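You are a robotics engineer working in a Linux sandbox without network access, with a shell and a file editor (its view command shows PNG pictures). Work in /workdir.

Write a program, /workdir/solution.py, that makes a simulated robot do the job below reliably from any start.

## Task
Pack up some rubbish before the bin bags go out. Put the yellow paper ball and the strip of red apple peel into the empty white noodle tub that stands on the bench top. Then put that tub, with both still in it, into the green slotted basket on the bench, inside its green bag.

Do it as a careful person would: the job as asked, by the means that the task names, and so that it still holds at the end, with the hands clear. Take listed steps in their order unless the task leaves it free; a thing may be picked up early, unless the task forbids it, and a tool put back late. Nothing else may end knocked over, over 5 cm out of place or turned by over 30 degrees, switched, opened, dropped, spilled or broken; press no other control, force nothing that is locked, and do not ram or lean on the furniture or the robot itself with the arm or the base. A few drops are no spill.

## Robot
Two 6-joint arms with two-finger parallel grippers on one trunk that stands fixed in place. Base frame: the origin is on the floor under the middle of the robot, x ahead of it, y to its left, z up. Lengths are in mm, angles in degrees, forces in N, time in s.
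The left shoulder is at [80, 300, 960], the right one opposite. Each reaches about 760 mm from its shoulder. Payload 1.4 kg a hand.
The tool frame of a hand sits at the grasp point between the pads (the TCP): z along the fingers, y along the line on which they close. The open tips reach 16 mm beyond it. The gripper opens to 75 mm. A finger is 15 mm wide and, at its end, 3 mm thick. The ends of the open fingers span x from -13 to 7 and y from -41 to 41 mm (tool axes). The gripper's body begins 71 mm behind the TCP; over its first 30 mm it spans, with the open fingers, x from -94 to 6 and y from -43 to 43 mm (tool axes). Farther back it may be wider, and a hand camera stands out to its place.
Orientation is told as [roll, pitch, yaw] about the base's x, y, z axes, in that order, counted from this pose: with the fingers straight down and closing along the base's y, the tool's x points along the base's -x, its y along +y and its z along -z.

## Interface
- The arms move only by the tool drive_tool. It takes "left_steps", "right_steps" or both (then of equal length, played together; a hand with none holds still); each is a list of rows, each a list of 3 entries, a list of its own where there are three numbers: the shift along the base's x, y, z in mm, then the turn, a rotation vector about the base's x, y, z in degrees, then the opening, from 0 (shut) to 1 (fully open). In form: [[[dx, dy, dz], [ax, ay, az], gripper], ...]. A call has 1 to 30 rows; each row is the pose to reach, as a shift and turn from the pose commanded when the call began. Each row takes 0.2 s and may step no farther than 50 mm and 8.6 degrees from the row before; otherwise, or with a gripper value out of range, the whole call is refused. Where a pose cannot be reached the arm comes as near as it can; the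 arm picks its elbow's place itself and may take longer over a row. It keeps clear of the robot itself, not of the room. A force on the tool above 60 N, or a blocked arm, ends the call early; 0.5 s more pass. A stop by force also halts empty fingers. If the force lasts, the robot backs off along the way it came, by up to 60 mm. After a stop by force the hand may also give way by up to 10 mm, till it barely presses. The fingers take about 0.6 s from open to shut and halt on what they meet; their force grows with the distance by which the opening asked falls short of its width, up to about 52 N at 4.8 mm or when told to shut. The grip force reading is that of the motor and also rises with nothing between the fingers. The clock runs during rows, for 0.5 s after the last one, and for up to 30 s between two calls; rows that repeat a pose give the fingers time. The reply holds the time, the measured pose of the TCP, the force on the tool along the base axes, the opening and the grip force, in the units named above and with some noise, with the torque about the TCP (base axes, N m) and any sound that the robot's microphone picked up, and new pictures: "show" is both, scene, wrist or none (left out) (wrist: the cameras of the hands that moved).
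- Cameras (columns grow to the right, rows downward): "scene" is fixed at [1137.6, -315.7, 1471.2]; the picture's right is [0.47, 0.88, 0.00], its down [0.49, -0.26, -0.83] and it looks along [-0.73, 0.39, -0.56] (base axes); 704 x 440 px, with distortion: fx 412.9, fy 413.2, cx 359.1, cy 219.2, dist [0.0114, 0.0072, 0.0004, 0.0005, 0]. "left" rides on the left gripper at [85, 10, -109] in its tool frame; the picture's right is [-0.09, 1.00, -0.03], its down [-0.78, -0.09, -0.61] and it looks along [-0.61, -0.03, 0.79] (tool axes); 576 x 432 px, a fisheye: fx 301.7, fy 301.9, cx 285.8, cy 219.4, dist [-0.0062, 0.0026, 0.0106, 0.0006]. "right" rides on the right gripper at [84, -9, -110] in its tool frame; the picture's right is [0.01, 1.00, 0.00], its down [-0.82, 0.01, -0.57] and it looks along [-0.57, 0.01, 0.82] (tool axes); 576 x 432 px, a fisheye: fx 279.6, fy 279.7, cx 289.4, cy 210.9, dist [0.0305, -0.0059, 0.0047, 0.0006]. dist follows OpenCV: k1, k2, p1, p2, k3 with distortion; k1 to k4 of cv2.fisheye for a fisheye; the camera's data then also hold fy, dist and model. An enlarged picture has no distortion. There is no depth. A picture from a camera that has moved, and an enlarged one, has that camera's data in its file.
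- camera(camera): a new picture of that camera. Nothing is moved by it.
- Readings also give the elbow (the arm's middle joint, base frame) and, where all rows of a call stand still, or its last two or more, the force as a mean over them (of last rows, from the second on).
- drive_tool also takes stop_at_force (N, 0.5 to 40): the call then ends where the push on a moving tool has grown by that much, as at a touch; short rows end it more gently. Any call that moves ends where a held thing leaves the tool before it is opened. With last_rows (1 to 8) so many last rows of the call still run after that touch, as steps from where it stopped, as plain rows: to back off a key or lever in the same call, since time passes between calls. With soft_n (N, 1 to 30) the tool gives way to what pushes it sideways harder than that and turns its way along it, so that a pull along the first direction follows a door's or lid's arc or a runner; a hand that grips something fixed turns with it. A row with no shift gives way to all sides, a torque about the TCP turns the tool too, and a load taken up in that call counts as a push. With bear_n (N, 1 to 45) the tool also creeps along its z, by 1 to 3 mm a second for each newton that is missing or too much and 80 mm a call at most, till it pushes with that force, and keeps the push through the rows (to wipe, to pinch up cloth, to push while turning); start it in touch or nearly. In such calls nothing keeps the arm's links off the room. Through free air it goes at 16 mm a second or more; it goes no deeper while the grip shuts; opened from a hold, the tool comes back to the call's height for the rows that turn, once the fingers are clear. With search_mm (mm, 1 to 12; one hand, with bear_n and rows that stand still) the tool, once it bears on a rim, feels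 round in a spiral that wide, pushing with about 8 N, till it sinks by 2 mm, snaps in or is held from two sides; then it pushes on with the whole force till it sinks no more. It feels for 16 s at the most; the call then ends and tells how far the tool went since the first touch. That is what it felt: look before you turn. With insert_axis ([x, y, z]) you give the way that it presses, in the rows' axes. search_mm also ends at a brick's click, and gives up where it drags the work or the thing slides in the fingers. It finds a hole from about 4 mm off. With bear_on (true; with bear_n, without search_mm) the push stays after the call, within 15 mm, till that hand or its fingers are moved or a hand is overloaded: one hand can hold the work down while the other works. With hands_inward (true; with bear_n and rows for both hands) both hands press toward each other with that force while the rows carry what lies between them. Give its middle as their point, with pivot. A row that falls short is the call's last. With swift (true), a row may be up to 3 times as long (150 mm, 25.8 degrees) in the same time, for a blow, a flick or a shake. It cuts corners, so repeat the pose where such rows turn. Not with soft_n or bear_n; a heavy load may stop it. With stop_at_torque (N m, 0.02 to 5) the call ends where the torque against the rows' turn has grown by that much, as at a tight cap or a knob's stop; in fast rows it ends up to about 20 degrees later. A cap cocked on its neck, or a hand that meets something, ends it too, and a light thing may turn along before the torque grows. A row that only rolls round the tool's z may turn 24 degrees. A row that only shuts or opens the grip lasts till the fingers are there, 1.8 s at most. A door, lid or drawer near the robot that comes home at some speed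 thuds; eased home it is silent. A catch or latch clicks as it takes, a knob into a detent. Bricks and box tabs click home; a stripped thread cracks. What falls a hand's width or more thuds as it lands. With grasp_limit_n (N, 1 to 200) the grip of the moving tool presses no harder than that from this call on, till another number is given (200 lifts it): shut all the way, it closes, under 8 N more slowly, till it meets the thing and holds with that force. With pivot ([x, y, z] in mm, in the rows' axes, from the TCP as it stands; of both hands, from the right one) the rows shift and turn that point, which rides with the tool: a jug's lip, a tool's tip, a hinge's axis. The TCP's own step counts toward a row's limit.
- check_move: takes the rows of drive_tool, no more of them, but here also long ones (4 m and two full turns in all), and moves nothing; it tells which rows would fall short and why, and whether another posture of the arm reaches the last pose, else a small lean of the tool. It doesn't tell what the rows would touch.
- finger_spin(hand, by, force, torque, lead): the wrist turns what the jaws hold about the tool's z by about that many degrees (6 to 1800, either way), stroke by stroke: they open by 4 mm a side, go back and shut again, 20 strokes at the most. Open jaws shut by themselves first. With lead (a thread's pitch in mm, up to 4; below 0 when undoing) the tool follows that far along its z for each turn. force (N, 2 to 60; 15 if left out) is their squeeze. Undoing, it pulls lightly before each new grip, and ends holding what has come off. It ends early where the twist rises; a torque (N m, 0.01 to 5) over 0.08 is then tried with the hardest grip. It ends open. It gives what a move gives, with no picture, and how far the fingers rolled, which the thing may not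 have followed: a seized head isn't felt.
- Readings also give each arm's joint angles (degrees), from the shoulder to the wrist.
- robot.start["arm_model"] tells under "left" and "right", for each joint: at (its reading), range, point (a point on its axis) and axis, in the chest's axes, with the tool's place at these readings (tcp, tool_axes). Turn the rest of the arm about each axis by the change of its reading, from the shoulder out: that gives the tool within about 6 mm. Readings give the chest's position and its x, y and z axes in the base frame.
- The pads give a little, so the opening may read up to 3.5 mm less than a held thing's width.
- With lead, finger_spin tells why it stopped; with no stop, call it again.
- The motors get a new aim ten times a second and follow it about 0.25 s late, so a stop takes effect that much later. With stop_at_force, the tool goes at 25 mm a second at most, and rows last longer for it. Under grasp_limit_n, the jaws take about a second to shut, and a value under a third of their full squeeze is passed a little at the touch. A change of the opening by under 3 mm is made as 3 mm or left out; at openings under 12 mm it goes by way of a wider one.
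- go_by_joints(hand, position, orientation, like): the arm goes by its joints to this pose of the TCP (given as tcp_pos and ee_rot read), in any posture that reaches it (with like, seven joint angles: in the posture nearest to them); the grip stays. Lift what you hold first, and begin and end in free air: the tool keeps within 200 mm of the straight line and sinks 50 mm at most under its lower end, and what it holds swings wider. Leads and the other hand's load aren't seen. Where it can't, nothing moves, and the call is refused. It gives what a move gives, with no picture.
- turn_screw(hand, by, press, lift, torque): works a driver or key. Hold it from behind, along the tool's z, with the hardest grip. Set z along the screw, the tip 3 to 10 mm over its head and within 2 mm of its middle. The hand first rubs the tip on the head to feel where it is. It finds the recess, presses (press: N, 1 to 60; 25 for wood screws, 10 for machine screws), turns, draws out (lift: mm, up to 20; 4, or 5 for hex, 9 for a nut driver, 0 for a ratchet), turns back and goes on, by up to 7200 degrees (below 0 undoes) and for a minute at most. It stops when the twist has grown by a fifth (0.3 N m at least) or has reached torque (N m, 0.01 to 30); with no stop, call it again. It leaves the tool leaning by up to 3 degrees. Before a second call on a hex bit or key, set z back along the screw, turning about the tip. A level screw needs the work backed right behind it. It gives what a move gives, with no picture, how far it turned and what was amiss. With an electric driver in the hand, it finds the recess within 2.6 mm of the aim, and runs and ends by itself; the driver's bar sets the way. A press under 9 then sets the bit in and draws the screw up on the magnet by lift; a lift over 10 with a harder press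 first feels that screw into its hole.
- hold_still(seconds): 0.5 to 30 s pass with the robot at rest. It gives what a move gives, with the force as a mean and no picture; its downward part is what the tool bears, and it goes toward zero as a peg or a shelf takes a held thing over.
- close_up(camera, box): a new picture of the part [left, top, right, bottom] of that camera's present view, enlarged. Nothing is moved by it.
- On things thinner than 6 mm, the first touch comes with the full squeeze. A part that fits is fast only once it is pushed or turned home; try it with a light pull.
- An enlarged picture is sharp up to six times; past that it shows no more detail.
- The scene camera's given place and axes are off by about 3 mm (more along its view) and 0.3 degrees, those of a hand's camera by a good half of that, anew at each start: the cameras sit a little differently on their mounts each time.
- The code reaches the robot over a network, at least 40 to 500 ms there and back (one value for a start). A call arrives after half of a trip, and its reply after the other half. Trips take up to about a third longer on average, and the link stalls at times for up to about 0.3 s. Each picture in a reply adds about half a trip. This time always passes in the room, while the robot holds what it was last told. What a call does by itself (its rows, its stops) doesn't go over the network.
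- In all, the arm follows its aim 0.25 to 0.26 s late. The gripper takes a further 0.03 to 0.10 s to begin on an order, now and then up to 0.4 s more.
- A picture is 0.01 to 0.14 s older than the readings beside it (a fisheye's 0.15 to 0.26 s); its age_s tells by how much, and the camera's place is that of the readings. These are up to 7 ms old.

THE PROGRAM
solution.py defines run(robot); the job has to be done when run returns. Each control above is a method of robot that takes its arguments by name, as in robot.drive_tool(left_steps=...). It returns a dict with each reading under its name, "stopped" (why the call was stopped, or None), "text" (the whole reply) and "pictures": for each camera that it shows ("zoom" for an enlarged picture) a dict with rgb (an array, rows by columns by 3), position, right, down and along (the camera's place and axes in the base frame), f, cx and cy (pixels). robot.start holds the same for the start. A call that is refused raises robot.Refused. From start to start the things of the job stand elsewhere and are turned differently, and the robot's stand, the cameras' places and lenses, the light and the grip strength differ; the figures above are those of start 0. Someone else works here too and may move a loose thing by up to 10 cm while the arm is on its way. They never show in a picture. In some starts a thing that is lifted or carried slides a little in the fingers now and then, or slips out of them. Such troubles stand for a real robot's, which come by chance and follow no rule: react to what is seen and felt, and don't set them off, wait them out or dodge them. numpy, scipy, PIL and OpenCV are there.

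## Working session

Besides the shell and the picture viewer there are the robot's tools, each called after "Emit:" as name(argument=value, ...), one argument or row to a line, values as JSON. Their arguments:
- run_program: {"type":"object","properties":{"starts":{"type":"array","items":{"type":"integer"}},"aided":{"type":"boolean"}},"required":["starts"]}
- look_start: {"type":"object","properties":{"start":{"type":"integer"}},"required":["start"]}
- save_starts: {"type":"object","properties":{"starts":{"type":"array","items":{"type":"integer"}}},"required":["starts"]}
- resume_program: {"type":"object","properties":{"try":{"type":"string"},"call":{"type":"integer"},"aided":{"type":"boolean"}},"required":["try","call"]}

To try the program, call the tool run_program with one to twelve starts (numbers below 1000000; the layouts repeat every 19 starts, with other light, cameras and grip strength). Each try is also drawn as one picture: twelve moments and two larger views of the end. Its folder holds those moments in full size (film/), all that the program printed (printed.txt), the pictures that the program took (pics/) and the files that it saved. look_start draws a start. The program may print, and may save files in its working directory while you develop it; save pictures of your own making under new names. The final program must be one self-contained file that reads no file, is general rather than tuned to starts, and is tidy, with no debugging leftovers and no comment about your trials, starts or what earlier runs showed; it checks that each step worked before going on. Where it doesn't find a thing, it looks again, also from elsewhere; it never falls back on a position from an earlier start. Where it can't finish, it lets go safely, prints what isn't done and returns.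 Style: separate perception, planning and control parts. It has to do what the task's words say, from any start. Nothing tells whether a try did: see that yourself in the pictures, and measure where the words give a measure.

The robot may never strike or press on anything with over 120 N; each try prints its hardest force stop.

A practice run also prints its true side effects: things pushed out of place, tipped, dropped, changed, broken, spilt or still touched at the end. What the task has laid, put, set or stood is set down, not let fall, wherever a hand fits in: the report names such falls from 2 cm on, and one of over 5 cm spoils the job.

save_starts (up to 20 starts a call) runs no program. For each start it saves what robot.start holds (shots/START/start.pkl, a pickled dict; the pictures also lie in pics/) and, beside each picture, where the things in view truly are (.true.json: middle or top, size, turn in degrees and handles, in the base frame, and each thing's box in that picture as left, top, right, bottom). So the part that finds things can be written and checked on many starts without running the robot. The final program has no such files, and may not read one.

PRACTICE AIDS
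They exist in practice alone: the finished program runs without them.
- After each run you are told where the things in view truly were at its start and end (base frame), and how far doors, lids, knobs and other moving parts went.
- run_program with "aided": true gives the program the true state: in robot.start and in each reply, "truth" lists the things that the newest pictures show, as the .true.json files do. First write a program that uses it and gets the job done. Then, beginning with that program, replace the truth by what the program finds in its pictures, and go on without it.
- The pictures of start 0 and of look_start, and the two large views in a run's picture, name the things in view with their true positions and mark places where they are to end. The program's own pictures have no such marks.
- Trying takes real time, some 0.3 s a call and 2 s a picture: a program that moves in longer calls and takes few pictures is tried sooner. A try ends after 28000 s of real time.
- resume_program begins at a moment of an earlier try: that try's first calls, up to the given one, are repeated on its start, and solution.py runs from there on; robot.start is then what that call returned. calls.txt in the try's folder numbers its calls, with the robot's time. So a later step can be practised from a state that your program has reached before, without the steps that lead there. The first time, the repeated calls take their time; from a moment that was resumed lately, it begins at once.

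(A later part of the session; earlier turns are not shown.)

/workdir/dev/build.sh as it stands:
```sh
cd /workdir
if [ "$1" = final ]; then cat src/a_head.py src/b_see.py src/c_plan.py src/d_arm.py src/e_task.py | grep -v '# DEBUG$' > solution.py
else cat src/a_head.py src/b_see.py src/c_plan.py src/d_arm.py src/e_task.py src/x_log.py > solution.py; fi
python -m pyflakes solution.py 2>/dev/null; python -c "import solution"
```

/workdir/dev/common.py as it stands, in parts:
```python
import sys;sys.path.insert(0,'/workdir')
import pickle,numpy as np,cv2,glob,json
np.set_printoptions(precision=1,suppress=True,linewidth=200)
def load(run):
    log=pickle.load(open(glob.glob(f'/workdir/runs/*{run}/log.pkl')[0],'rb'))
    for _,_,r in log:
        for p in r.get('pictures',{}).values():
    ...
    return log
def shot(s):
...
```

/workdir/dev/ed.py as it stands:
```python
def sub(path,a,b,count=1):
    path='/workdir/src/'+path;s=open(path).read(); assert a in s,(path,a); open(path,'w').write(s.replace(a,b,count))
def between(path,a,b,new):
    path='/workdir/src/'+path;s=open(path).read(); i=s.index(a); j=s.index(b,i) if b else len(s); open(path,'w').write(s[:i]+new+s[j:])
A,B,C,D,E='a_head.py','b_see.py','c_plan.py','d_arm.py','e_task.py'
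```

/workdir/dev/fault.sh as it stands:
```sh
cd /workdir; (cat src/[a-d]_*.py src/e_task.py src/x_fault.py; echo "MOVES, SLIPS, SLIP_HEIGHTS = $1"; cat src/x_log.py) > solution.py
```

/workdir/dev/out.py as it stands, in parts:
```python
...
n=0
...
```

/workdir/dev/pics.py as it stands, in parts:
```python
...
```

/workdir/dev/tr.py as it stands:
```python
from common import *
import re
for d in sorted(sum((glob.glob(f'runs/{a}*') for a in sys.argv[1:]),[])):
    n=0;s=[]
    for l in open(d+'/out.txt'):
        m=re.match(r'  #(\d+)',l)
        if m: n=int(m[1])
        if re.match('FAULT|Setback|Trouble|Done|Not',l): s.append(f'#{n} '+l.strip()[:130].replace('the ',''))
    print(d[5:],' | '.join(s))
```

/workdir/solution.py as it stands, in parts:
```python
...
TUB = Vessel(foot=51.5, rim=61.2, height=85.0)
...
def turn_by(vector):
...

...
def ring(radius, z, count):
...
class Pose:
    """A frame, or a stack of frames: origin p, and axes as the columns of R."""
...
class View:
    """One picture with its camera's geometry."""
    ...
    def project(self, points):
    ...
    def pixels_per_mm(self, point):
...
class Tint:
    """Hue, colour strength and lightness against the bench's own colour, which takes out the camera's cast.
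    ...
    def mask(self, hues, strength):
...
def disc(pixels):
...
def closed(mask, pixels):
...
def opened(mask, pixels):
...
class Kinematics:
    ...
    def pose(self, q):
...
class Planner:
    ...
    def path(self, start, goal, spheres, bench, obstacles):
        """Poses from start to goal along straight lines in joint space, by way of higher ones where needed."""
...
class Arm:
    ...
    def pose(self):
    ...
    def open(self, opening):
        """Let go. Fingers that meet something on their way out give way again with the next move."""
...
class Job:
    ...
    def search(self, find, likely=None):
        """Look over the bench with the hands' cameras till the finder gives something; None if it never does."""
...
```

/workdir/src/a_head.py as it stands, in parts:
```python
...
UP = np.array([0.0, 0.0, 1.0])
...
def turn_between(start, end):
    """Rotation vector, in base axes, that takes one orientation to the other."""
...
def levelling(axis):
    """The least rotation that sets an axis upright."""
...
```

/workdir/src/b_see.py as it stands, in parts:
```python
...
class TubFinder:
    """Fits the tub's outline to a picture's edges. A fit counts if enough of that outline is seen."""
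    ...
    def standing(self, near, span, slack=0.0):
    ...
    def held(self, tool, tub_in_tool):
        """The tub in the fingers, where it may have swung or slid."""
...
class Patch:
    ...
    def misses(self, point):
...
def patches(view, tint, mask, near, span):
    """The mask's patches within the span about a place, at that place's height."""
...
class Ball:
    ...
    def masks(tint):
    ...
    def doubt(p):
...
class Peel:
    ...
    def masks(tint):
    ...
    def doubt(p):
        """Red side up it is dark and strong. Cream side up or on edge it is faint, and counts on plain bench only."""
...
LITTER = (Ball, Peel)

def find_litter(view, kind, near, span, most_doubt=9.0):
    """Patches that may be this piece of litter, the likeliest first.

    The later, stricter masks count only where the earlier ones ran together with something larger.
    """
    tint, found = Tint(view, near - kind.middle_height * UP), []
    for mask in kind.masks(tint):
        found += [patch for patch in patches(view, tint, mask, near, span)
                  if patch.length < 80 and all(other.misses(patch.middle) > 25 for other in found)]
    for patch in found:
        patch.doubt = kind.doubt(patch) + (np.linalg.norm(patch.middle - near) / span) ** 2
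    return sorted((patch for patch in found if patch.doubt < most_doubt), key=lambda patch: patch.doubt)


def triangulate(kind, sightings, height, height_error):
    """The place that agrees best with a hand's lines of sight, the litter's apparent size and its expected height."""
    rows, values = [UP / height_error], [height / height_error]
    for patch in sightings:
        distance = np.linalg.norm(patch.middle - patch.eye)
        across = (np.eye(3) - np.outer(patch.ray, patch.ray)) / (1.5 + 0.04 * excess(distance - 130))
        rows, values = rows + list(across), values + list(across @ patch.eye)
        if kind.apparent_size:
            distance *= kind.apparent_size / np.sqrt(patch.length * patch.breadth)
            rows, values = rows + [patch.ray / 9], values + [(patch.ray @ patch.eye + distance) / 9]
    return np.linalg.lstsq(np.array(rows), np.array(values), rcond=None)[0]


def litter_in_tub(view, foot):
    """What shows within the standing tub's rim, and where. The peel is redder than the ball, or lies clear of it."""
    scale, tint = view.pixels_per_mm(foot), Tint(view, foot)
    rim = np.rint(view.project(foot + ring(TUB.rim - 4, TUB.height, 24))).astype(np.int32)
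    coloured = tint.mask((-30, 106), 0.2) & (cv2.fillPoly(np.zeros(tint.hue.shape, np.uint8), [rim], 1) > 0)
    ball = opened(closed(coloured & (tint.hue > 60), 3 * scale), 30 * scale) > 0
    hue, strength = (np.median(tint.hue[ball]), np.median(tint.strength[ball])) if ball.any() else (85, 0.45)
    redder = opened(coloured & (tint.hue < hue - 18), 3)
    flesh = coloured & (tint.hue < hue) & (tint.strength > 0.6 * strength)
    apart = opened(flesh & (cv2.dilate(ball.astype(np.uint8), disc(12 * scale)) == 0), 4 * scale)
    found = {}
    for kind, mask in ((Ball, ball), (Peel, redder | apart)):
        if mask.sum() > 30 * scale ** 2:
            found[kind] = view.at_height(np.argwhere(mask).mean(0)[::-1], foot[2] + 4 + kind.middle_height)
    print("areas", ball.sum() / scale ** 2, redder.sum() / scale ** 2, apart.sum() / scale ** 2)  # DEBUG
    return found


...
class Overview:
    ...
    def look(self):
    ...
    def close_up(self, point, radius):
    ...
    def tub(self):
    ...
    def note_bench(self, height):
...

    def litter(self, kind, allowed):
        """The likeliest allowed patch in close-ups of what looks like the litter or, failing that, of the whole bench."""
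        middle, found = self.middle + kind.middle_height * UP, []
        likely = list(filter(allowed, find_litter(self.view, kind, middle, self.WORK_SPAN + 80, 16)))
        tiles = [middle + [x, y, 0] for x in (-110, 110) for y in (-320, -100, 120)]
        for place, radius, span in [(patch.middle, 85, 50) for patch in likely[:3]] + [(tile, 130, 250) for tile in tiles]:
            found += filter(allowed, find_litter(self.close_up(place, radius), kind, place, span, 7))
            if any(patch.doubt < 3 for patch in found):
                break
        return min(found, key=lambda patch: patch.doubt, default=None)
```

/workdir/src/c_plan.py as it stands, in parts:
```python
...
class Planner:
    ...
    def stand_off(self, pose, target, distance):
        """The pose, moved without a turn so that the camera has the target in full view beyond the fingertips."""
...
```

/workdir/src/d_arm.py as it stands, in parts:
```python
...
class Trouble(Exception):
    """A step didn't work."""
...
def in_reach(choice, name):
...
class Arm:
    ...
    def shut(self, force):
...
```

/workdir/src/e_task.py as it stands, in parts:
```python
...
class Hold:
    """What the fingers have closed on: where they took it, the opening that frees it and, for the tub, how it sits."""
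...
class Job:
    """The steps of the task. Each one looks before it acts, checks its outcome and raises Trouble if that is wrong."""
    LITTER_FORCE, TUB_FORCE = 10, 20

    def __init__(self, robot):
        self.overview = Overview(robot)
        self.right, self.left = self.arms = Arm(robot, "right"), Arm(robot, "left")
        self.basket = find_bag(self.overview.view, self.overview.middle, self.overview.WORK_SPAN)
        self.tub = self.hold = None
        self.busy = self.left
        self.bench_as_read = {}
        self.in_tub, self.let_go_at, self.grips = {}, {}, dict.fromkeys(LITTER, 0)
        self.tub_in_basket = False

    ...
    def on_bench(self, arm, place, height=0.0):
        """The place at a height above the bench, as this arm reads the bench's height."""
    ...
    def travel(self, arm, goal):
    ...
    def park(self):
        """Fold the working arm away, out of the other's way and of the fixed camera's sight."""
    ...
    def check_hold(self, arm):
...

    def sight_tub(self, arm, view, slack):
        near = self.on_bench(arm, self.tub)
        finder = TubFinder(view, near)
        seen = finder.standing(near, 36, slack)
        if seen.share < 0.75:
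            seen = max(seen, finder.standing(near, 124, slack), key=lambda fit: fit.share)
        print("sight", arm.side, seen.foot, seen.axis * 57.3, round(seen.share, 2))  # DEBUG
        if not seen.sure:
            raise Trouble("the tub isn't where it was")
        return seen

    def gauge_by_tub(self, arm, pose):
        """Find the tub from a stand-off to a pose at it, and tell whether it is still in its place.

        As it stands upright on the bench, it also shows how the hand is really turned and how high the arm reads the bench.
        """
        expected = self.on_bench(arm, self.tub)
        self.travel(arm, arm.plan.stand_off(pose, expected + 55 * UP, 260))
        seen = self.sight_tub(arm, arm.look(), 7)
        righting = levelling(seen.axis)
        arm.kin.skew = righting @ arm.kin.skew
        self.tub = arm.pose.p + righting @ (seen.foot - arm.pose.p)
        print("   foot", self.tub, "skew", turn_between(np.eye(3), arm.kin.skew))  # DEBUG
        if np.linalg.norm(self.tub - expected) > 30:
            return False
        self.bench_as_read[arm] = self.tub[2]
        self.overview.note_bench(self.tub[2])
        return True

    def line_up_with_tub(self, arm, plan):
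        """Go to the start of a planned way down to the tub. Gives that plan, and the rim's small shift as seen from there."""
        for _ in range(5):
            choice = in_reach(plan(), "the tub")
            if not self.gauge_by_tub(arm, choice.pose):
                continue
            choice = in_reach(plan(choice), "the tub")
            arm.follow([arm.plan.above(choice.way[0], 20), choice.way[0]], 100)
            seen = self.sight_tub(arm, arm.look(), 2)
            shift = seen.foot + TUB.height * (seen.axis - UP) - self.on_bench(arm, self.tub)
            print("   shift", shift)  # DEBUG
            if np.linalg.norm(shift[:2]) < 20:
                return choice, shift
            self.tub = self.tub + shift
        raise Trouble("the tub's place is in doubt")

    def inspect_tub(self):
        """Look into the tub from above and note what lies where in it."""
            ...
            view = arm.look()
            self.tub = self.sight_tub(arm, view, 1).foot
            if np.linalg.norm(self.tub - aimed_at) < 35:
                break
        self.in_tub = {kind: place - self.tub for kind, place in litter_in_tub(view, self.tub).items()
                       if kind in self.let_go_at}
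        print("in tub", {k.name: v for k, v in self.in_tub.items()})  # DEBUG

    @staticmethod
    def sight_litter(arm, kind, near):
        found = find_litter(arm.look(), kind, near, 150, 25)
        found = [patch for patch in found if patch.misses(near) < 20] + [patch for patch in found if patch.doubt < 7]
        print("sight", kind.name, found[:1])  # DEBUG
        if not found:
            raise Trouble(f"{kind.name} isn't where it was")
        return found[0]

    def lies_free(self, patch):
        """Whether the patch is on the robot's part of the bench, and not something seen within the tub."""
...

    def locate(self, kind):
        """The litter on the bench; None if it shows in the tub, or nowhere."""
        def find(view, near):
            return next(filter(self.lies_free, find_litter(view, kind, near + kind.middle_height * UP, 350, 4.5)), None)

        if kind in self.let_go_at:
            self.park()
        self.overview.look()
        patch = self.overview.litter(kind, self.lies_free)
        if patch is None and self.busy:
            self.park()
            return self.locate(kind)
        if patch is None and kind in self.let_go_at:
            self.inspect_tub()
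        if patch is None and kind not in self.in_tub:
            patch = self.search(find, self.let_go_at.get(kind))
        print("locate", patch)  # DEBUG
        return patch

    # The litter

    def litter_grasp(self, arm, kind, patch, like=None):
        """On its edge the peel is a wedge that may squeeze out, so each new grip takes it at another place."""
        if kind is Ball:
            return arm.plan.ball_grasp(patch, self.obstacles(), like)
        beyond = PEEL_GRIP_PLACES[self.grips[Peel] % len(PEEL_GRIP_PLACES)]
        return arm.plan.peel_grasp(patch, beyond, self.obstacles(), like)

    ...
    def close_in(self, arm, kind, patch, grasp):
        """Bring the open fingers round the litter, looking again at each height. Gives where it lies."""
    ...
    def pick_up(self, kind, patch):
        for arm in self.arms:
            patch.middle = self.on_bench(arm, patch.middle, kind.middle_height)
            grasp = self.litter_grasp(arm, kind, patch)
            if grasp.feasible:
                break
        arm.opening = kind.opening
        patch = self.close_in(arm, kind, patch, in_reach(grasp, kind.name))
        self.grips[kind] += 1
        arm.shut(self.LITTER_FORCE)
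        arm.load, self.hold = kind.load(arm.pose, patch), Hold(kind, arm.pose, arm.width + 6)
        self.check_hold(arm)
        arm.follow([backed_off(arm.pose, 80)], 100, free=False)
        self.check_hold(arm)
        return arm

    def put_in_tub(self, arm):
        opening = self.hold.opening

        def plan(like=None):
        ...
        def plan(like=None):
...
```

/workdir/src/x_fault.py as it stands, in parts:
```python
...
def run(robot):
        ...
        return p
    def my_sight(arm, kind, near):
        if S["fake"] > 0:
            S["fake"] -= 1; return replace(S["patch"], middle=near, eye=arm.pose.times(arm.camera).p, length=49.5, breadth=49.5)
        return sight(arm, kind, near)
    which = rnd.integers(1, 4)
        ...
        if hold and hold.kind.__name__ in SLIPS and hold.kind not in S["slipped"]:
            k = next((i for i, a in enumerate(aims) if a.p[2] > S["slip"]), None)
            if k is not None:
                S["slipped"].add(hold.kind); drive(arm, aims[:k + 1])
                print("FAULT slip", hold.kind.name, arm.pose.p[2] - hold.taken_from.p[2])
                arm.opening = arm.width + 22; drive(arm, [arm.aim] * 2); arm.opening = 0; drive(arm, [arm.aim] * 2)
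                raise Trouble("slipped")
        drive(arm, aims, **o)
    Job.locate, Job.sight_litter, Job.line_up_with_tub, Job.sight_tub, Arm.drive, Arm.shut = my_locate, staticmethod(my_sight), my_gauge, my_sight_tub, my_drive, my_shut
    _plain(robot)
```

View /workdir/view/a.png

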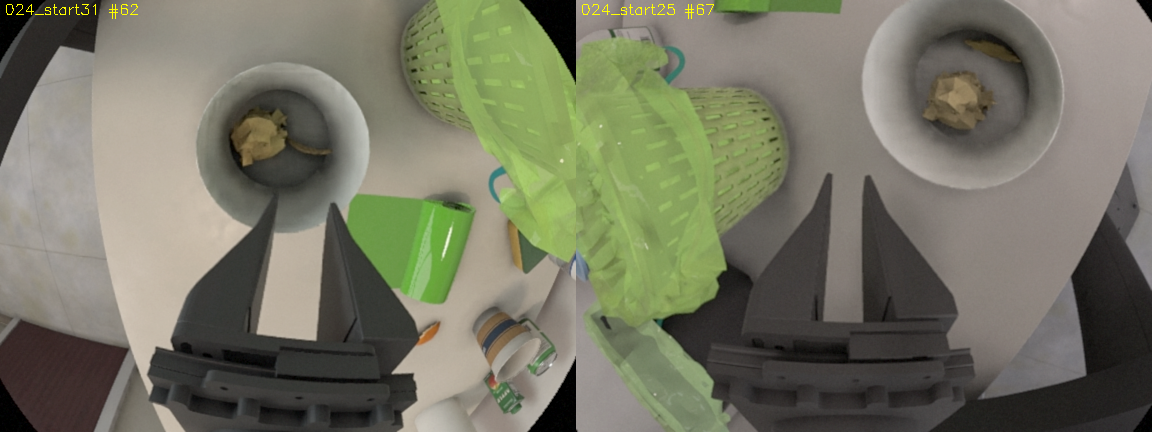

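```bash
cd /workdir; cat > dev/intub3.py <<'X'
from common import *
import solution as S, os, re
from solution import *
from multiprocessing import Pool
def cases(d):
    log=load(d[5:]);out=[];n=0;k=0
    L=open(d+'/out.txt').read().split('\n');skew={'left':np.eye(3),'right':np.eye(3)};peel=False
    for i,l in enumerate(L):
        m=re.match(r'  #(\d+)',l)
        if m:n=int(m[1])
        m=re.match(r'sight (left|right) \[(.*?)\]',l)
        if m: side,foot=m[1],np.array(m[2].split(),float)
        m=re.search(r'skew \[(.*?)\]',l)
        if m: skew[side]=turn_by(np.array(m[1].split(),float))
        if l.startswith('sight the apple'):peel=True
        if l.startswith('areas') and L[i+1].startswith('in tub'):
            r=log[n+1][2];v=View(r['pictures'][side]);p=np.array(r[side+'_tcp_pos'])
            v.pose=Pose(p+skew[side]@(v.pose.p-p),skew[side]@v.pose.R)
            out.append((d[5:],peel,v,foot))
    return out
if not os.path.exists('/tmp/intub.pkl'):
    with Pool(8) as P: C=sum(P.map(cases,sorted(glob.glob('runs/01[6-9]*')+glob.glob('runs/02*'))),[])
    pickle.dump(C,open('/tmp/intub.pkl','wb'))
C=pickle.load(open('/tmp/intub.pkl','rb'))
def area(c):
    _,_,view,foot=c;res=[]
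    scale, tint = view.pixels_per_mm(foot), Tint(view, foot)
    rim = np.rint(view.project(foot + ring(TUB.rim - 4, TUB.height, 24))).astype(np.int32)
    coloured = tint.mask((-30, 106), 0.2) & (cv2.fillPoly(np.zeros(tint.hue.shape, np.uint8), [rim], 1) > 0)
    ball = opened(closed(coloured & (tint.hue > 60), 3 * scale), 30 * scale) > 0
    hue, strength = (np.median(tint.hue[ball]), np.median(tint.strength[ball])) if ball.any() else (85, 0.45)
    redder = opened(coloured & (tint.hue < hue - 18), 3)
    for dh,fs,dil,op in PAR:
        flesh = coloured & (tint.hue < hue+dh) & (tint.strength > fs * strength)
        apart = opened(flesh & (cv2.dilate(ball.astype(np.uint8), disc(dil * scale)) == 0), op * scale)
        res.append((redder|apart).sum()/scale**2)
    return res
PAR=[(dh,fs,dil,op) for dh in(0,8,15) for fs in(.5,.6) for dil in(12,16) for op in(2.5,4)]
with Pool(8) as P: A=np.array(P.map(area,C))
pe=np.array([c[1] for c in C]);print(pe.sum(),(~pe).sum())
for p,a in zip(PAR,A.T): print(p,np.sort(a[~pe])[-4:].round(),np.sort(a[pe])[:8].round())
print([C[i][0] for i in np.argsort(np.where(pe,A[:,12],1e9))[:8]])
X
python dev/intub3.py
```

```text
multiprocessing.pool.RemoteTraceback: 
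"""
Traceback (most recent call last):
  File "/workdir/dev/intub3.py", line 17, in cases
    r=log[n+1][2];v=View(r['pictures'][side]);p=np.array(r[side+'_tcp_pos'])
                                                         ~^^^^^^^^^^^^^^^^^
KeyError: 'right_tcp_pos'
"""

The above exception was the direct cause of the following exception:

Traceback (most recent call last):
  File "/workdir/dev/intub3.py", line 22, in <module>
    with Pool(8) as P: C=sum(P.map(cases,sorted(glob.glob('runs/01[6-9]*')+glob.glob('runs/02*'))),[])
                             ~~~~~^^^^^^^^^^^^^^^^^^^^^^^^^^^^^^^^^^^^^^^^^^^^^^^^^^^^^^^^^^^^^^^^
KeyError: 'right_tcp_pos'
```

```bash
cd /workdir; sed -i "s/p=np.array(r\[side+'_tcp_pos'\])/p=np.array(log[n][2][side+'_tcp_pos'])/" dev/intub3.py; python dev/intub3.py 2>&1 | tail -27
```

```text
multiprocessing.pool.RemoteTraceback: 
"""
Traceback (most recent call last):
  File "/workdir/dev/intub3.py", line 14, in cases
    if m: skew[side]=turn_by(np.array(m[1].split(),float))
               ^^^^
UnboundLocalError: cannot access local variable 'side' where it is not associated with a value
"""

The above exception was the direct cause of the following exception:

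Traceback (most recent call last):
  File "/workdir/dev/intub3.py", line 22, in <module>
    with Pool(8) as P: C=sum(P.map(cases,sorted(glob.glob('runs/01[6-9]*')+glob.glob('runs/02*'))),[])
                             ~~~~~^^^^^^^^^^^^^^^^^^^^^^^^^^^^^^^^^^^^^^^^^^^^^^^^^^^^^^^^^^^^^^^^
UnboundLocalError: cannot access local variable 'side' where it is not associated with a value
```

```bash
cd /workdir; sed -i "s/out=\[\];n=0;k=0/out=[];n=0;k=0;side='right'/" dev/intub3.py; python dev/intub3.py 2>&1 | tail -26
```

```text
63 58
(0, 0.5, 12, 2.5) [0. 0. 0. 4.] [  0.  64. 110. 120. 127. 140. 145. 156.]
(0, 0.5, 12, 4) [0. 0. 0. 0.] [  0.  64.  89.  92.  95.  98. 111. 117.]
(0, 0.5, 16, 2.5) [0. 0. 0. 0.] [  0.  64. 110. 120. 127. 140. 145. 156.]
(0, 0.5, 16, 4) [0. 0. 0. 0.] [  0.  64.  89.  92.  95.  98. 111. 117.]
(0, 0.6, 12, 2.5) [0. 0. 0. 0.] [  0.  64.  73.  85.  96.  97. 107. 112.]
(0, 0.6, 12, 4) [0. 0. 0. 0.] [  0.  28.  52.  60.  64.  89.  93. 101.]
(0, 0.6, 16, 2.5) [0. 0. 0. 0.] [  0.  64.  68.  85.  96.  97. 107. 112.]
(0, 0.6, 16, 4) [0. 0. 0. 0.] [  0.  28.  52.  60.  64.  89.  93. 101.]
(8, 0.5, 12, 2.5) [0. 4. 5. 6.] [ 64. 110. 132. 149. 149. 163. 165. 171.]
(8, 0.5, 12, 4) [0. 0. 0. 0.] [ 64.  95. 111. 111. 123. 132. 133. 151.]
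(8, 0.5, 16, 2.5) [0. 0. 0. 4.] [ 64. 110. 132. 145. 149. 163. 165. 171.]
(8, 0.5, 16, 4) [0. 0. 0. 0.] [ 64.  95. 111. 111. 123. 132. 133. 151.]
(8, 0.6, 12, 2.5) [0. 0. 0. 5.] [ 64.  82.  89.  97. 107. 114. 128. 151.]
(8, 0.6, 12, 4) [0. 0. 0. 0.] [ 45.  52.  64.  89.  93.  97. 101. 107.]
(8, 0.6, 16, 2.5) [0. 0. 0. 0.] [ 64.  73.  89.  97. 107. 114. 128. 151.]
(8, 0.6, 16, 4) [0. 0. 0. 0.] [ 37.  52.  64.  89.  93.  97. 101. 107.]
(15, 0.5, 12, 2.5) [ 5.  9. 15. 15.] [ 64. 110. 132. 149. 154. 163. 165. 171.]
(15, 0.5, 12, 4) [0. 0. 0. 0.] [ 64.  95. 111. 111. 125. 132. 137. 151.]
(15, 0.5, 16, 2.5) [ 0.  0.  0. 15.] [ 64. 110. 132. 145. 154. 163. 165. 171.]
(15, 0.5, 16, 4) [0. 0. 0. 0.] [ 64.  95. 111. 111. 125. 132. 137. 151.]
(15, 0.6, 12, 2.5) [0. 0. 4. 5.] [ 64.  82.  89.  97. 107. 114. 128. 151.]
(15, 0.6, 12, 4) [0. 0. 0. 0.] [ 45.  52.  64.  89.  93.  97. 101. 107.]
(15, 0.6, 16, 2.5) [0. 0. 0. 0.] [ 64.  73.  89.  97. 107. 114. 128. 151.]
(15, 0.6, 16, 4) [0. 0. 0. 0.] [ 37.  52.  64.  89.  93.  97. 101. 107.]
['018_start93', '024_start31', '022_start36', '018_start91', '023_start834820', '022_start36', '021_start36', '019_start97']
```

```bash
cd /workdir/dev; python - <<'X'
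from ed import *
sub(B,'''    flesh = coloured & (tint.hue < hue) & (tint.strength > 0.6 * strength)
    apart = opened(flesh & (cv2.dilate(ball.astype(np.uint8), disc(12 * scale)) == 0), 4 * scale)''',
'''    flesh = coloured & (tint.hue < hue + 10) & (tint.strength > 0.5 * strength)
    apart = opened(flesh & (cv2.dilate(ball.astype(np.uint8), disc(14 * scale)) == 0), 3 * scale)''')
between(B,'def find_litter(','def triangulate(','''class LitterFinder:
    """Finds one piece of litter in pictures, and remembers places that only look like it."""

    def __init__(self, kind):
        self.kind, self.lookalikes = kind, []

    def find(self, view, near, span, most_doubt):
        """Patches that may be it, the likeliest first.

        The later, stricter masks count only where the earlier ones ran together with something larger.
        """
        tint, found = Tint(view, near - self.kind.middle_height * UP), []
        for mask in self.kind.masks(tint):
            found += [patch for patch in patches(view, tint, mask, near, span)
                      if patch.length < 80 and all(other.misses(patch.middle) > 25 for other in found)]
        for patch in found:
            patch.doubt = (self.kind.doubt(patch) + (np.linalg.norm(patch.middle - near) / span) ** 2
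                           + sum(doubt for place, doubt in self.lookalikes if patch.misses(place) < 35))
        return sorted((patch for patch in found if patch.doubt < most_doubt), key=lambda patch: patch.doubt)

    def note_miss(self, place):
        """A closer look at this place didn't bear it out."""
        self.lookalikes.append((place, 3))

    def note_taken(self, view, place):
        """It has been gripped at this place, so whatever else the picture shows of its colour is another thing."""
        self.lookalikes = [(patch.middle, 5.5) for patch in self.find(view, place, 600, np.inf) if patch.misses(place) > 45]


''')
between(B,'    def litter(self, kind, allowed):',None,'''    def litter(self, finder, allowed):
        """The likeliest allowed patch in close-ups of what looks like the litter or, failing that, of the whole bench."""
        middle, found = self.middle + finder.kind.middle_height * UP, []
        likely = list(filter(allowed, finder.find(self.view, middle, self.WORK_SPAN + 80, 16)))
        tiles = [middle + [x, y, 0] for x in (-110, 110) for y in (-320, -100, 120)]
        for place, radius, span in [(patch.middle, 85, 50) for patch in likely[:3]] + [(tile, 130, 250) for tile in tiles]:
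            found += filter(allowed, finder.find(self.close_up(place, radius), place, span, 7))
            if any(patch.doubt < 3 for patch in found):
                break
        return min(found, key=lambda patch: patch.doubt, default=None)
''')
sub(E,'''        self.bench_as_read = {}
''','''        self.bench_as_read = {}
        self.finders = {kind: LitterFinder(kind) for kind in LITTER}
''')
sub(E,'''    @staticmethod
    def sight_litter(arm, kind, near):
        found = find_litter(arm.look(), kind, near, 150, 25)''','''    def sight_litter(self, arm, kind, near):
        found = self.finders[kind].find(arm.look(), near, 150, 25)''')
between(E,'    def locate(self, kind):','    # The litter','''    def locate(self, kind):
        """The litter on the bench; None if it shows in the tub, or nowhere."""
        finder, handled = self.finders[kind], kind in self.let_go_at

        def find(view, near):
            return next(filter(self.lies_free, finder.find(view, near + kind.middle_height * UP, 350, 4.5)), None)

        if handled:
            self.park()
        self.overview.look()
        patch = self.overview.litter(finder, self.lies_free)
        print("locate", patch)  # DEBUG
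        if patch is None or patch.doubt > 3:
            if self.busy:
                self.park()
                return self.locate(kind)
            if handled:
                self.inspect_tub()
            if kind in self.in_tub:
                return None
        return patch or self.search(find, self.let_go_at.get(kind))

''')
sub(E,'''        arm.opening = kind.opening
        patch = self.close_in(arm, kind, patch, in_reach(grasp, kind.name))
        self.grips[kind] += 1
        arm.shut(self.LITTER_FORCE)
        arm.load, self.hold = kind.load(arm.pose, patch), Hold(kind, arm.pose, arm.width + 6)
        self.check_hold(arm)
''','''        arm.opening = kind.opening
        try:
            between_fingers = self.close_in(arm, kind, patch, in_reach(grasp, kind.name))
        except Trouble:
            self.finders[kind].note_miss(patch.middle)
            raise
        self.grips[kind] += 1
        arm.shut(self.LITTER_FORCE)
        arm.load, self.hold = kind.load(arm.pose, between_fingers), Hold(kind, arm.pose, arm.width + 6)
        self.finders[kind].note_taken(self.overview.view, patch.middle)
        self.check_hold(arm)
''')
X
cd ..; sed -i 's/def my_sight(arm, kind, near):/def my_sight(job, arm, kind, near):/; s/return sight(arm, kind, near)/return sight(job, arm, kind, near)/; s/staticmethod(my_sight)/my_sight/' src/x_fault.py; grep -n "find_litter" src/[a-e]_[hspat]*.py; sh dev/build.sh; sh dev/fault.sh "True, (), (0,1)"; python -c "import solution"
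```

```text
(no output)
```

Emit:
run_program(
  starts=[25,28,31],
  aided=true,
)

```text
start 25: the program ran to its end; ended at 184 s after 90 calls; force stops 0; side effects: none; picture: runs/025_start25/film.png
truly, at the start (base frame, mm): paper ball middle [670.0, -171.0, 791.0], turned 0.0 degrees; noodle tub middle [494.0, 68.0, 810.0], turned 87.0 degrees; apple peel middle [612.0, -99.0, 772.0], turned -32.0 degrees; waste basket middle [585.0, 315.0, 872.0], turned 43.0 degrees; black bin's bag middle [403.0, 550.0, 912.0]; black waste bin middle [400.0, 555.0, 887.0], turned 43.0 degrees; black bin's bag drawstring middle [403.0, 553.0, 936.0]; green basket's bag middle [584.0, 316.0, 906.0]; green basket's bag drawstring middle [585.0, 325.0, 908.0]
truly, at the end (base frame, mm): paper ball middle [560.0, 321.0, 824.0], turned 94.0 degrees; noodle tub middle [580.0, 320.0, 839.0], turned 122.0 degrees; apple peel middle [588.0, 314.0, 804.0], turned 85.0 degrees; waste basket middle [584.0, 319.0, 872.0], turned 44.0 degrees; black bin's bag drawstring middle [403.0, 553.0, 936.0]; black bin's bag middle [403.0, 550.0, 912.0]; green basket's bag drawstring middle [582.0, 325.0, 918.0]; black waste bin middle [400.0, 555.0, 887.0], turned 43.0 degrees; green basket's bag middle [582.0, 319.0, 890.0]
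truly, parts that move: spray bottle trigger turns from 0 (shut) to 20 (open) degrees: -0 at the start, -0 to -0 on the way, -0 at the end

start 28: the program ran to its end; ended at 217 s after 123 calls; force stops 0; side effects: none; picture: runs/025_start28/film.png
truly, at the start (base frame, mm): paper ball middle [639.0, -202.0, 790.0], turned -146.0 degrees; noodle tub middle [444.0, 0.0, 809.0], turned 67.0 degrees; apple peel middle [526.0, -125.0, 772.0], turned 153.0 degrees; waste basket middle [501.0, 271.0, 872.0], turned 47.0 degrees; green basket's bag middle [499.0, 271.0, 905.0]; green basket's bag drawstring middle [501.0, 280.0, 905.0]; black bin's bag middle [304.0, 493.0, 912.0]; black waste bin middle [301.0, 498.0, 886.0], turned 47.0 degrees; black bin's bag drawstring middle [305.0, 496.0, 935.0]; outer folded bag strip middle [662.0, 121.0, 778.0], its own corners [[546.0, 85.0, 767.0], [634.0, 3.0, 767.0], [707.0, 81.0, 767.0], [619.0, 163.0, 767.0]], 37% lying open; bin bag roll middle [676.0, 136.0, 785.0], turned -43.0 degrees; inner folded bag strip middle [676.0, 136.0, 783.0], its own corners [[620.0, 163.0, 767.0], [707.0, 82.0, 767.0], [722.0, 97.0, 767.0], [634.0, 179.0, 767.0]], 15% lying open; waste basket middle [584.0, 535.0, 872.0], turned 47.0 degrees; paper ball middle [745.0, -40.0, 788.0], turned -21.0 degrees
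truly, at the end (base frame, mm): paper ball middle [501.0, 288.0, 823.0], turned -122.0 degrees; noodle tub middle [495.0, 278.0, 843.0], turned 97.0 degrees; apple peel middle [531.0, 273.0, 806.0], turned -85.0 degrees; waste basket middle [496.0, 279.0, 872.0], turned 48.0 degrees; black bin's bag drawstring middle [305.0, 496.0, 935.0]; black bin's bag middle [304.0, 493.0, 912.0]; black waste bin middle [301.0, 498.0, 886.0], turned 47.0 degrees; green basket's bag drawstring middle [495.0, 286.0, 916.0]; green basket's bag middle [494.0, 279.0, 891.0]
truly, parts that move: spray bottle trigger turns from 0 (shut) to 20 (open) degrees: -0 at the start, -0 to -0 on the way, -0 at the end

start 31: the program ran to its end; ended at 234 s after 144 calls; force stops 0; side effects: none; picture: runs/025_start31/film.png
truly, at the start (base frame, mm): paper ball middle [646.0, -160.0, 791.0], turned -127.0 degrees; noodle tub middle [407.0, 55.0, 810.0], turned -142.0 degrees; apple peel middle [422.0, -84.0, 773.0], turned -147.0 degrees; waste basket middle [471.0, 264.0, 873.0], turned 42.0 degrees; black bin's bag drawstring middle [293.0, 504.0, 936.0]; black bin's bag middle [292.0, 501.0, 913.0]; black waste bin middle [290.0, 506.0, 887.0], turned 42.0 degrees; noodle tub middle [291.0, 498.0, 816.0], turned 83.0 degrees; greasy napkin middle [292.0, 497.0, 807.0], turned 167.0 degrees; green basket's bag drawstring middle [471.0, 273.0, 909.0]; green basket's bag middle [469.0, 265.0, 906.0]; waste basket middle [574.0, 521.0, 873.0], turned 42.0 degrees; paper ball middle [690.0, -65.0, 789.0], turned -25.0 degrees; fresh bag drawstring middle [-27.0, 727.0, 780.0]
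truly, at the end (base frame, mm): paper ball middle [458.0, 262.0, 831.0], turned -31.0 degrees; noodle tub middle [475.0, 258.0, 848.0], turned -110.0 degrees; apple peel middle [474.0, 280.0, 804.0], turned -1.0 degrees; waste basket middle [471.0, 264.0, 873.0], turned 43.0 degrees; black bin's bag drawstring middle [293.0, 504.0, 936.0]; green basket's bag drawstring middle [467.0, 264.0, 921.0]; black bin's bag middle [292.0, 501.0, 913.0]; green basket's bag middle [467.0, 265.0, 893.0]; black waste bin middle [290.0, 506.0, 887.0], turned 42.0 degrees; noodle tub middle [291.0, 498.0, 816.0], turned 83.0 degrees; waste basket middle [574.0, 521.0, 873.0], turned 42.0 degrees
truly, parts that move: spray bottle trigger turns from 0 (shut) to 20 (open) degrees: -0 at the start, -0 to -0 on the way, -0 at the end
```

```bash
cd /workdir; python dev/tr.py 025
```

```text
025_start25 #3 FAULT moved yellow paper ball [78.5 52.3 -0. ] after 2 looks | #32 FAULT moved apple peel [41.5 43.4 -0. ] after 1 looks | #48 FAULT moved tub [25.3 59.6 -0. ] after 1 looks | #65 FAULT moved tub [-97.8 -12.7  -0. ] after 0 looks | #89 Done.
025_start28 #3 FAULT moved yellow paper ball [67.1 51.6 -0. ] after 3 looks | #12 Setback: yellow paper ball isn't in fingers. | #58 FAULT moved apple peel [50.9 65.6 -0. ] after 1 looks | #90 FAULT moved tub [-42.   52.9  -0. ] after 0 looks | #94 Setback: tub isn't where it was. | #122 Done.
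025_start31 #3 FAULT moved yellow paper ball [ 58.8 -10.9  -0. ] after 1 looks | #31 FAULT moved apple peel [-92.1  -8.8  -0. ] after 0 looks | #60 FAULT moved tub [-69.2  35.   -0. ] after 0 looks | #70 Setback: tub isn't where it was. | #80 Setback: tub isn't where it was. | #90 Setback: tub isn't where it was. | #100 Setback: tub isn't where it was. | #110 Setback: tub isn't where it was. | #143 Done.
```

```bash
cd /workdir; python dev/out.py 025_start31 58 120 | cut -c1-150 | grep -v "^  #.* r n" | head -44; echo;  python dev/out.py 025_start28 88 106 | cut -c1-150; python dev/pics.py 025_start31 69 71 025_start28 93 95
```

```text
sight right [412.8  72.  785.5] [-0.1  0.7 57.3] 0.98
areas 2132.00 353.55 349.99
in tub {'ball': ([-17.8,  6.1, 28. ]),'peel': ([34. , 5.5,11. ])}
survey [409.7  43.7 778.9] [473.  251.2 778.9]
FAULT moved tub [-69.2  35.   -0. ] after 0 looks
  #64 t105.7 l n19 d[152,-300,-153] p[428,-1,968] r[6,-18,-43] F[-8,7,-3] w45.4 g0.0
sight left [553.4  64.5 762.5] [-9.6  6.7 56.1] 0.53
   foot [517.8  89.2 753.6] skew [6.7 9.6 0. ]
  #66 t108.2 l n5 d[39,77,5] p[469,73,964] r[6,-30,-33] F[5,-4,1] w45.4 g0.0
sight left [497.5  77.9 789.2] [-7.2  6.5 56.5] 0.56
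   foot [475.3  97.9 788.7] skew [13.2 16.9  0.1]
  #68 t112.0 l n11 d[-45,8,0] p[423,83,966] r[5,-40,-35] F[4,-3,1] w45.4 g0.1
sight left [499.5 135.5 770.6] [ 3.8  1.1 57.2] 0.53
   foot [512.4 139.3 777.1] skew [14.3 13.1  0.7]
  #70 t118.0 l n22 d[68,12,-8] p[491,93,967] r[-12,-27,20] F[2,-2,3] w45.4 g0.0
sight left [545.3 151.4 753.8] [ 3.   6.8 56.8] 0.49
Setback: the tub isn't where it was.
  #72 t121.1 l n8 d[-1,0,102] p[490,92,1065] r[-13,-28,21] F[-10,5,-7] w45.4 g0.1
  #73 t124.2 l n12 d[-214,206,56] p[283,299,1122] r[0,-36,-0] F[0,-2,3] w45.4 g0.1
survey [409.7  43.4 778.9] [472.5 250.8 778.9]
survey [409.7  43.6 778.9] [472.8 250.2 778.9]
  #80 t131.4 l n14 d[81,-262,-158] p[358,38,966] r[6,-37,-47] F[0,0,2] w45.4 g0.1
sight left [399.   64.7 756.3] [-6.1  7.7 56.4] 0.46
Setback: the tub isn't where it was.
  #82 t134.6 l n8 d[0,-0,102] p[359,38,1062] r[6,-37,-47] F[-1,2,-3] w45.4 g0.0
  #83 t137.8 l n12 d[-82,262,54] p[278,299,1117] r[-0,-35,0] F[0,1,-1] w45.4 g0.0
survey [409.7  43.6 778.9] [472.5 250.8 778.9]
survey [409.7  43.6 778.9] [472.5 251.2 778.9]
  #90 t145.2 l n14 d[83,-263,-154] p[359,36,969] r[6,-38,-46] F[0,-0,3] w45.4 g0.0
sight left [358.3 110.7 767.3] [ 9.7 -7.7 55.9] 0.47
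Setback: the tub isn't where it was.
  #92 t148.2 l n7 d[0,-0,102] p[360,37,1066] r[7,-38,-47] F[-5,4,-5] w45.4 g0.0
  #93 t151.3 l n12 d[-82,262,52] p[280,297,1119] r[-0,-35,0] F[1,-0,1] w45.4 g0.0
survey [409.7  43.6 778.9] [472.5 250.8 778.9]
survey [409.7  43.7 778.9] [472.5 251.2 778.9]
  #100 t158.6 l n13 d[82,-262,-154] p[359,35,968] r[6,-38,-46] F[0,-0,2] w45.4 g0.1
sight left [399.6  62.9 753.3] [-6.1  7.  56.5] 0.39
Setback: the tub isn't where it was.
  #102 t161.7 l n8 d[1,-1,103] p[360,36,1065] r[6,-38,-47] F[-3,2,-3] w45.4 g0.0
  #103 t164.8 l n12 d[-84,263,50] p[279,299,1117] r[-0,-34,0] F[2,0,5] w45.4 g0.0
survey [409.7  43.4 778.9] [472.5 251.2 778.9]
survey [409.7  43.4 778.9] [472.5 251.2 778.9]
  #110 t172.0 l n13 d[83,-262,-153] p[358,36,967] r[6,-38,-46] F[1,-1,1] w45.4 g0.1
sight left [359.2 110.1 767. ] [ 9.4 -7.9 56. ] 0.49

  #88 t140.9 r n14 d[-20,54,27] p[423,67,939] r[-28,7,135] F[-2,-2,-0] w25.9 g0.0
sight right [422.8  12.4 772.3] [-0.1 -0.4 57.3] 0.98
areas 2154.24 33.40 223.56
in tub {'ball': ([-15. , 12.8, 28. ]),'peel': ([ 33.4,-15. , 11. ])}
  #90 t147.2 r n25 d[-147,-369,181] p[279,-300,1119] r[-0,-35,0] F[1,2,2] w25.9 g0.0
survey [435.    0.4 768.6] [493.  273.  768.6]
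FAULT moved tub [-42.   52.9  -0. ] after 0 looks
  #94 t155.4 l n25 d[241,-521,-155] p[440,-50,966] r[-8,-22,-25] F[-9,9,-5] w45.1 g0.1
sight left [437.7   1.7 767.9] [ 1.8 -1.5 57.3] 0.43
Setback: the tub isn't where it was.
  #96 t158.4 l n7 d[-1,1,100] p[439,-49,1053] r[-13,-35,-23] F[-2,2,-3] w45.1 g0.0
  #97 t164.0 l n24 d[-242,517,55] p[201,469,1119] r[0,-35,50] F[3,0,4] w45.1 g0.1
survey [434.9   0.1 768.6] [493.  273.  768.6]
survey [434.9   0.1 768.6] [493.  273.  768.6]
  #104 t174.0 l n23 d[182,-477,-156] p[380,-9,956] r[7,-18,-48] F[0,-2,1] w45.1 g0.1
sight left [446.4   2.  767.6] [-2.3  0.5 57.3] 0.94
   foot [439.    3.5 765.3] skew [0.5 2.3 0. ]
  #106 t176.8 l n7 d[9,-26,-87] p[390,-36,881] r[8,-20,-48] F[-0,2,1] w45.1 g0.0
sight left [438.3   0.4 767.3] [ 0.2  0.3 57.3] 0.93
   shift [-0.3 -2.6  2. ]
```

View /workdir/view/a.png

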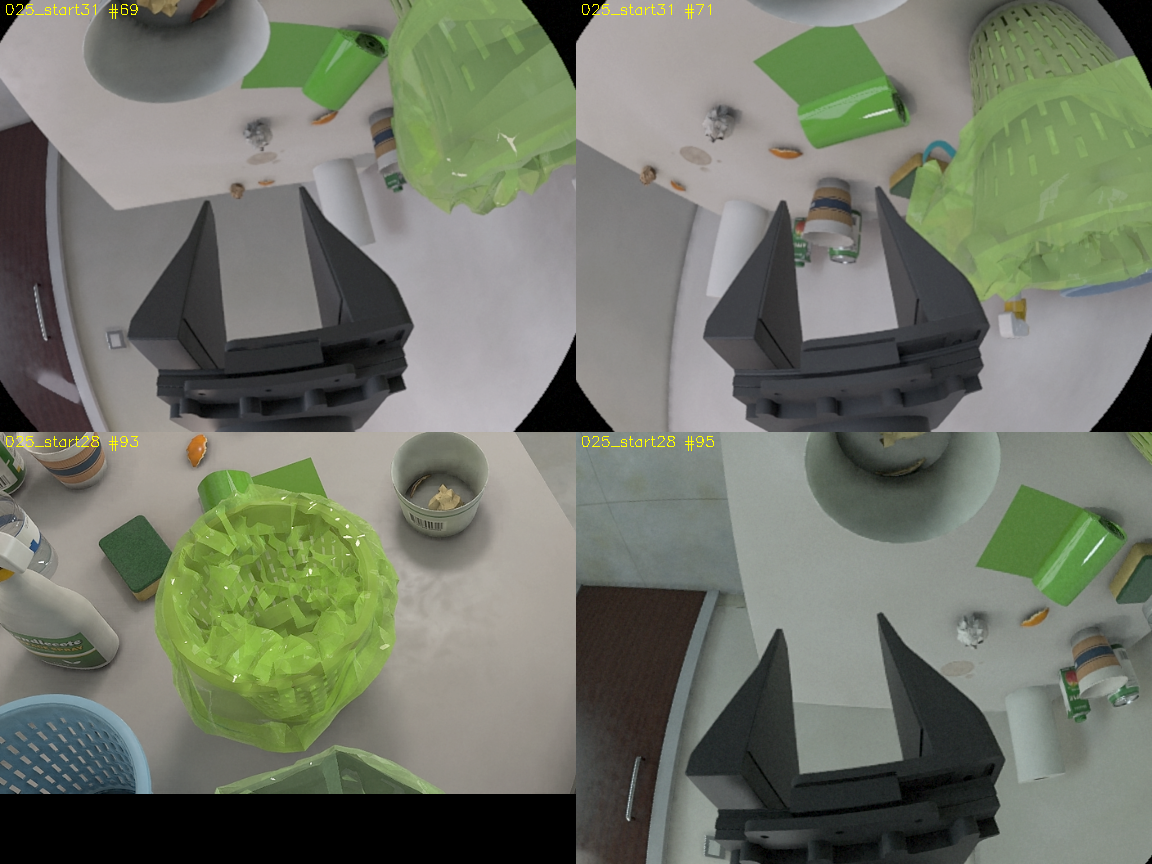

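```bash
cd /workdir; python - <<'X'
import glob,re,numpy as np
G={'   foot':[],'   shif':[],'areas':[]};sk=[];held=[]
for f in sorted(glob.glob('runs/01[6-9]*/out.txt')+glob.glob('runs/02*/out.txt')):
    L=open(f).read().split('\n')
    for a,b in zip(L,L[1:]):
        m=re.match(r'sight (left|right) .* ([\d.]+)$',a)
        if m:
            for k in G:
                if b.startswith(k): G[k].append((float(m[2]),f[5:-8],m[1][0]))
        m=re.search(r'skew \[(.*?)\]',a)
        if m: sk.append((round(float(np.linalg.norm(np.array(m[1].split(),float))),1),f[5:-8]))
        if a.startswith('held'): held.append((float(a.split()[-1]),f[5:-8]))
for k,v in G.items(): print(k,len(v),sorted(v)[:12])
print(sorted(sk)[-12:]);print(sorted(held)[:8])
X
```

```text
   foot 211 [(0.51, '020_start32', 'l'), (0.51, '025_start31', 'l'), (0.53, '025_start31', 'l'), (0.53, '025_start31', 'l'), (0.56, '025_start31', 'l'), (0.66, '025_start25', 'l'), (0.67, '020_start23', 'l'), (0.69, '018_start85', 'r'), (0.73, '024_start34', 'l'), (0.76, '020_start23', 'r'), (0.77, '024_start19', 'r'), (0.79, '024_start22', 'r')]
   shif 196 [(0.54, '018_start85', 'r'), (0.57, '020_start20', 'r'), (0.59, '018_start85', 'r'), (0.59, '018_start93', 'r'), (0.59, '018_start95', 'r'), (0.6, '023_start556787', 'r'), (0.61, '020_start35', 'r'), (0.64, '018_start95', 'r'), (0.66, '019_start102', 'r'), (0.66, '021_start24', 'r'), (0.66, '024_start19', 'r'), (0.67, '018_start90', 'r')]
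areas 128 [(0.75, '022_start27', 'r'), (0.75, '023_start834820', 'r'), (0.77, '018_start93', 'r'), (0.8, '020_start20', 'r'), (0.8, '022_start24', 'r'), (0.82, '018_start90', 'r'), (0.82, '021_start24', 'r'), (0.82, '022_start24', 'r'), (0.82, '022_start33', 'r'), (0.84, '018_start95', 'r'), (0.84, '019_start102', 'r'), (0.84, '021_start27', 'r')]
[(7.1, '018_start88'), (7.3, '024_start22'), (7.6, '020_start32'), (7.7, '025_start31'), (8.7, '018_start88'), (8.8, '025_start31'), (8.9, '025_start31'), (9.1, '024_start31'), (9.5, '024_start34'), (11.7, '025_start31'), (19.4, '025_start31'), (21.4, '025_start31')]
[(0.77, '020_start26'), (0.79, '019_start96'), (0.79, '023_start834820'), (0.8, '018_start91'), (0.8, '023_start883388'), (0.81, '018_start93'), (0.81, '019_start103'), (0.81, '022_start27')]
```

```bash
cd /workdir/dev; python - <<'X'
from ed import *
between(E,'    def sight_tub(self, arm, view, slack):','    def line_up_with_tub','''    def sight_tub(self, arm, view, slack):
        """The tub in a hand's picture. Away from its last place it takes a better fit, as clutter may pass for it there."""
        near = self.on_bench(arm, self.tub)
        finder = TubFinder(view, near)
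        seen = finder.standing(near, 36, slack)
        if seen.share < 0.75:
            elsewhere = finder.standing(near, 124, slack)
            seen = elsewhere if elsewhere.share > max(seen.share, 0.65) else seen
        print("sight", arm.side, seen.foot, seen.axis * 57.3, round(seen.share, 2))  # DEBUG
        if not seen.sure:
            raise Trouble("the tub isn't where it was")
        return seen

    def gauge_by_tub(self, arm, pose):
        """Find the tub from a stand-off to a pose at it, and tell whether it is still in its place.

        As it stands upright on the bench, it also shows how the hand is really turned and how high the arm reads the bench.
        """
        expected = self.on_bench(arm, self.tub)
        self.travel(arm, arm.plan.stand_off(pose, expected + 55 * UP, 260))
        seen = self.sight_tub(arm, arm.look(), 7)
        righting = levelling(seen.axis)
        skew = righting @ arm.kin.skew
        if seen.share < 0.6 or np.linalg.norm(turn_between(np.eye(3), skew)) > self.MOST_SKEW:
            arm.kin.skew = np.eye(3)
            raise Trouble("the tub doesn't show clearly")
        self.tub = arm.pose.p + righting @ (seen.foot - arm.pose.p)
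        print("   foot", self.tub, "skew", turn_between(np.eye(3), skew))  # DEBUG
        if np.linalg.norm(self.tub - expected) > 30:
            return False
        arm.kin.skew, self.bench_as_read[arm] = skew, self.tub[2]
        self.overview.note_bench(self.tub[2])
        return True

''')
sub(E,'''    LITTER_FORCE, TUB_FORCE = 10, 20
''','''    LITTER_FORCE, TUB_FORCE = 10, 20
    MOST_SKEW = 13.0
''')
X
cd ..; sh dev/fault.sh "True, (), (0,1)"; python -c "import solution"; grep -A1 -B1 "skew" runs/024_start34/out.txt runs/018_start88/out.txt | grep -v "#" | cut -c1-150
```

```text
runs/024_start34/out.txt-sight right [417.3  91.3 758. ] [-2.4 -1.  57.2] 0.86
runs/024_start34/out.txt:   foot [410.6  88.4 757.2] skew [-1.   2.4  0. ]
--
runs/024_start34/out.txt-sight right [413.2  90.5 765.6] [ 0.  -0.2 57.3] 0.89
runs/024_start34/out.txt:   foot [413.3  90.  765.4] skew [-1.3  2.4 -0. ]
--
runs/024_start34/out.txt-sight left [434.4  51.  733. ] [-6.6  6.7 56.5] 0.73
runs/024_start34/out.txt:   foot [410.1  75.9 733.6] skew [6.8 6.6 0. ]
runs/024_start34/out.txt-sight left [396.7  98.5 751.3] [ 5.5 -7.8 56.5] 0.97
runs/024_start34/out.txt:   foot [414.8  72.8 756. ] skew [-1.1  1.1 -0.1]
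--
runs/018_start88/out.txt-sight right [404.8 103.9 786.6] [-3.8 -6.  56.9] 0.81
runs/018_start88/out.txt:   foot [393.9  86.6 776.2] skew [-6.   3.8  0. ]
runs/018_start88/out.txt-release [ 4.2 10.9 39.8 15.6 28.9  9.8] 8.844579288397128
--
runs/018_start88/out.txt-sight right [409.   77.7 783.4] [-1.8 -0.7 57.3] 0.87
runs/018_start88/out.txt:   foot [403.8  75.6 782.6] skew [-6.7  5.6  0.1]
runs/018_start88/out.txt-release [ 4.2 10.9 39.8 15.6 28.9  9.8] 8.844579288397133
--
runs/018_start88/out.txt-sight right [384.1  81.4 786.7] [ 3.   0.2 57.2] 0.96
runs/018_start88/out.txt:   foot [391.4  82.  790.2] skew [-6.5  2.5 -0.1]
runs/018_start88/out.txt-release [ 28.1  10.2  24.1 -45.1  46.4   7.6] 6.441850308818722
--
runs/018_start88/out.txt-sight right [388.7  84.5 784.7] [ 1.2  0.3 57.3] 0.96
runs/018_start88/out.txt:   foot [391.6  85.2 786.8] skew [-6.2  1.4 -0.2]
runs/018_start88/out.txt-release [ 28.1  10.1  24.  -45.1  46.3   7.8] 6.338502551135504
--
runs/018_start88/out.txt-sight left [407.7  64.8 764.6] [ 2.2 -0.2 57.3] 0.91
runs/018_start88/out.txt:   foot [415.4  64.2 766.3] skew [-0.2 -2.2  0. ]
```

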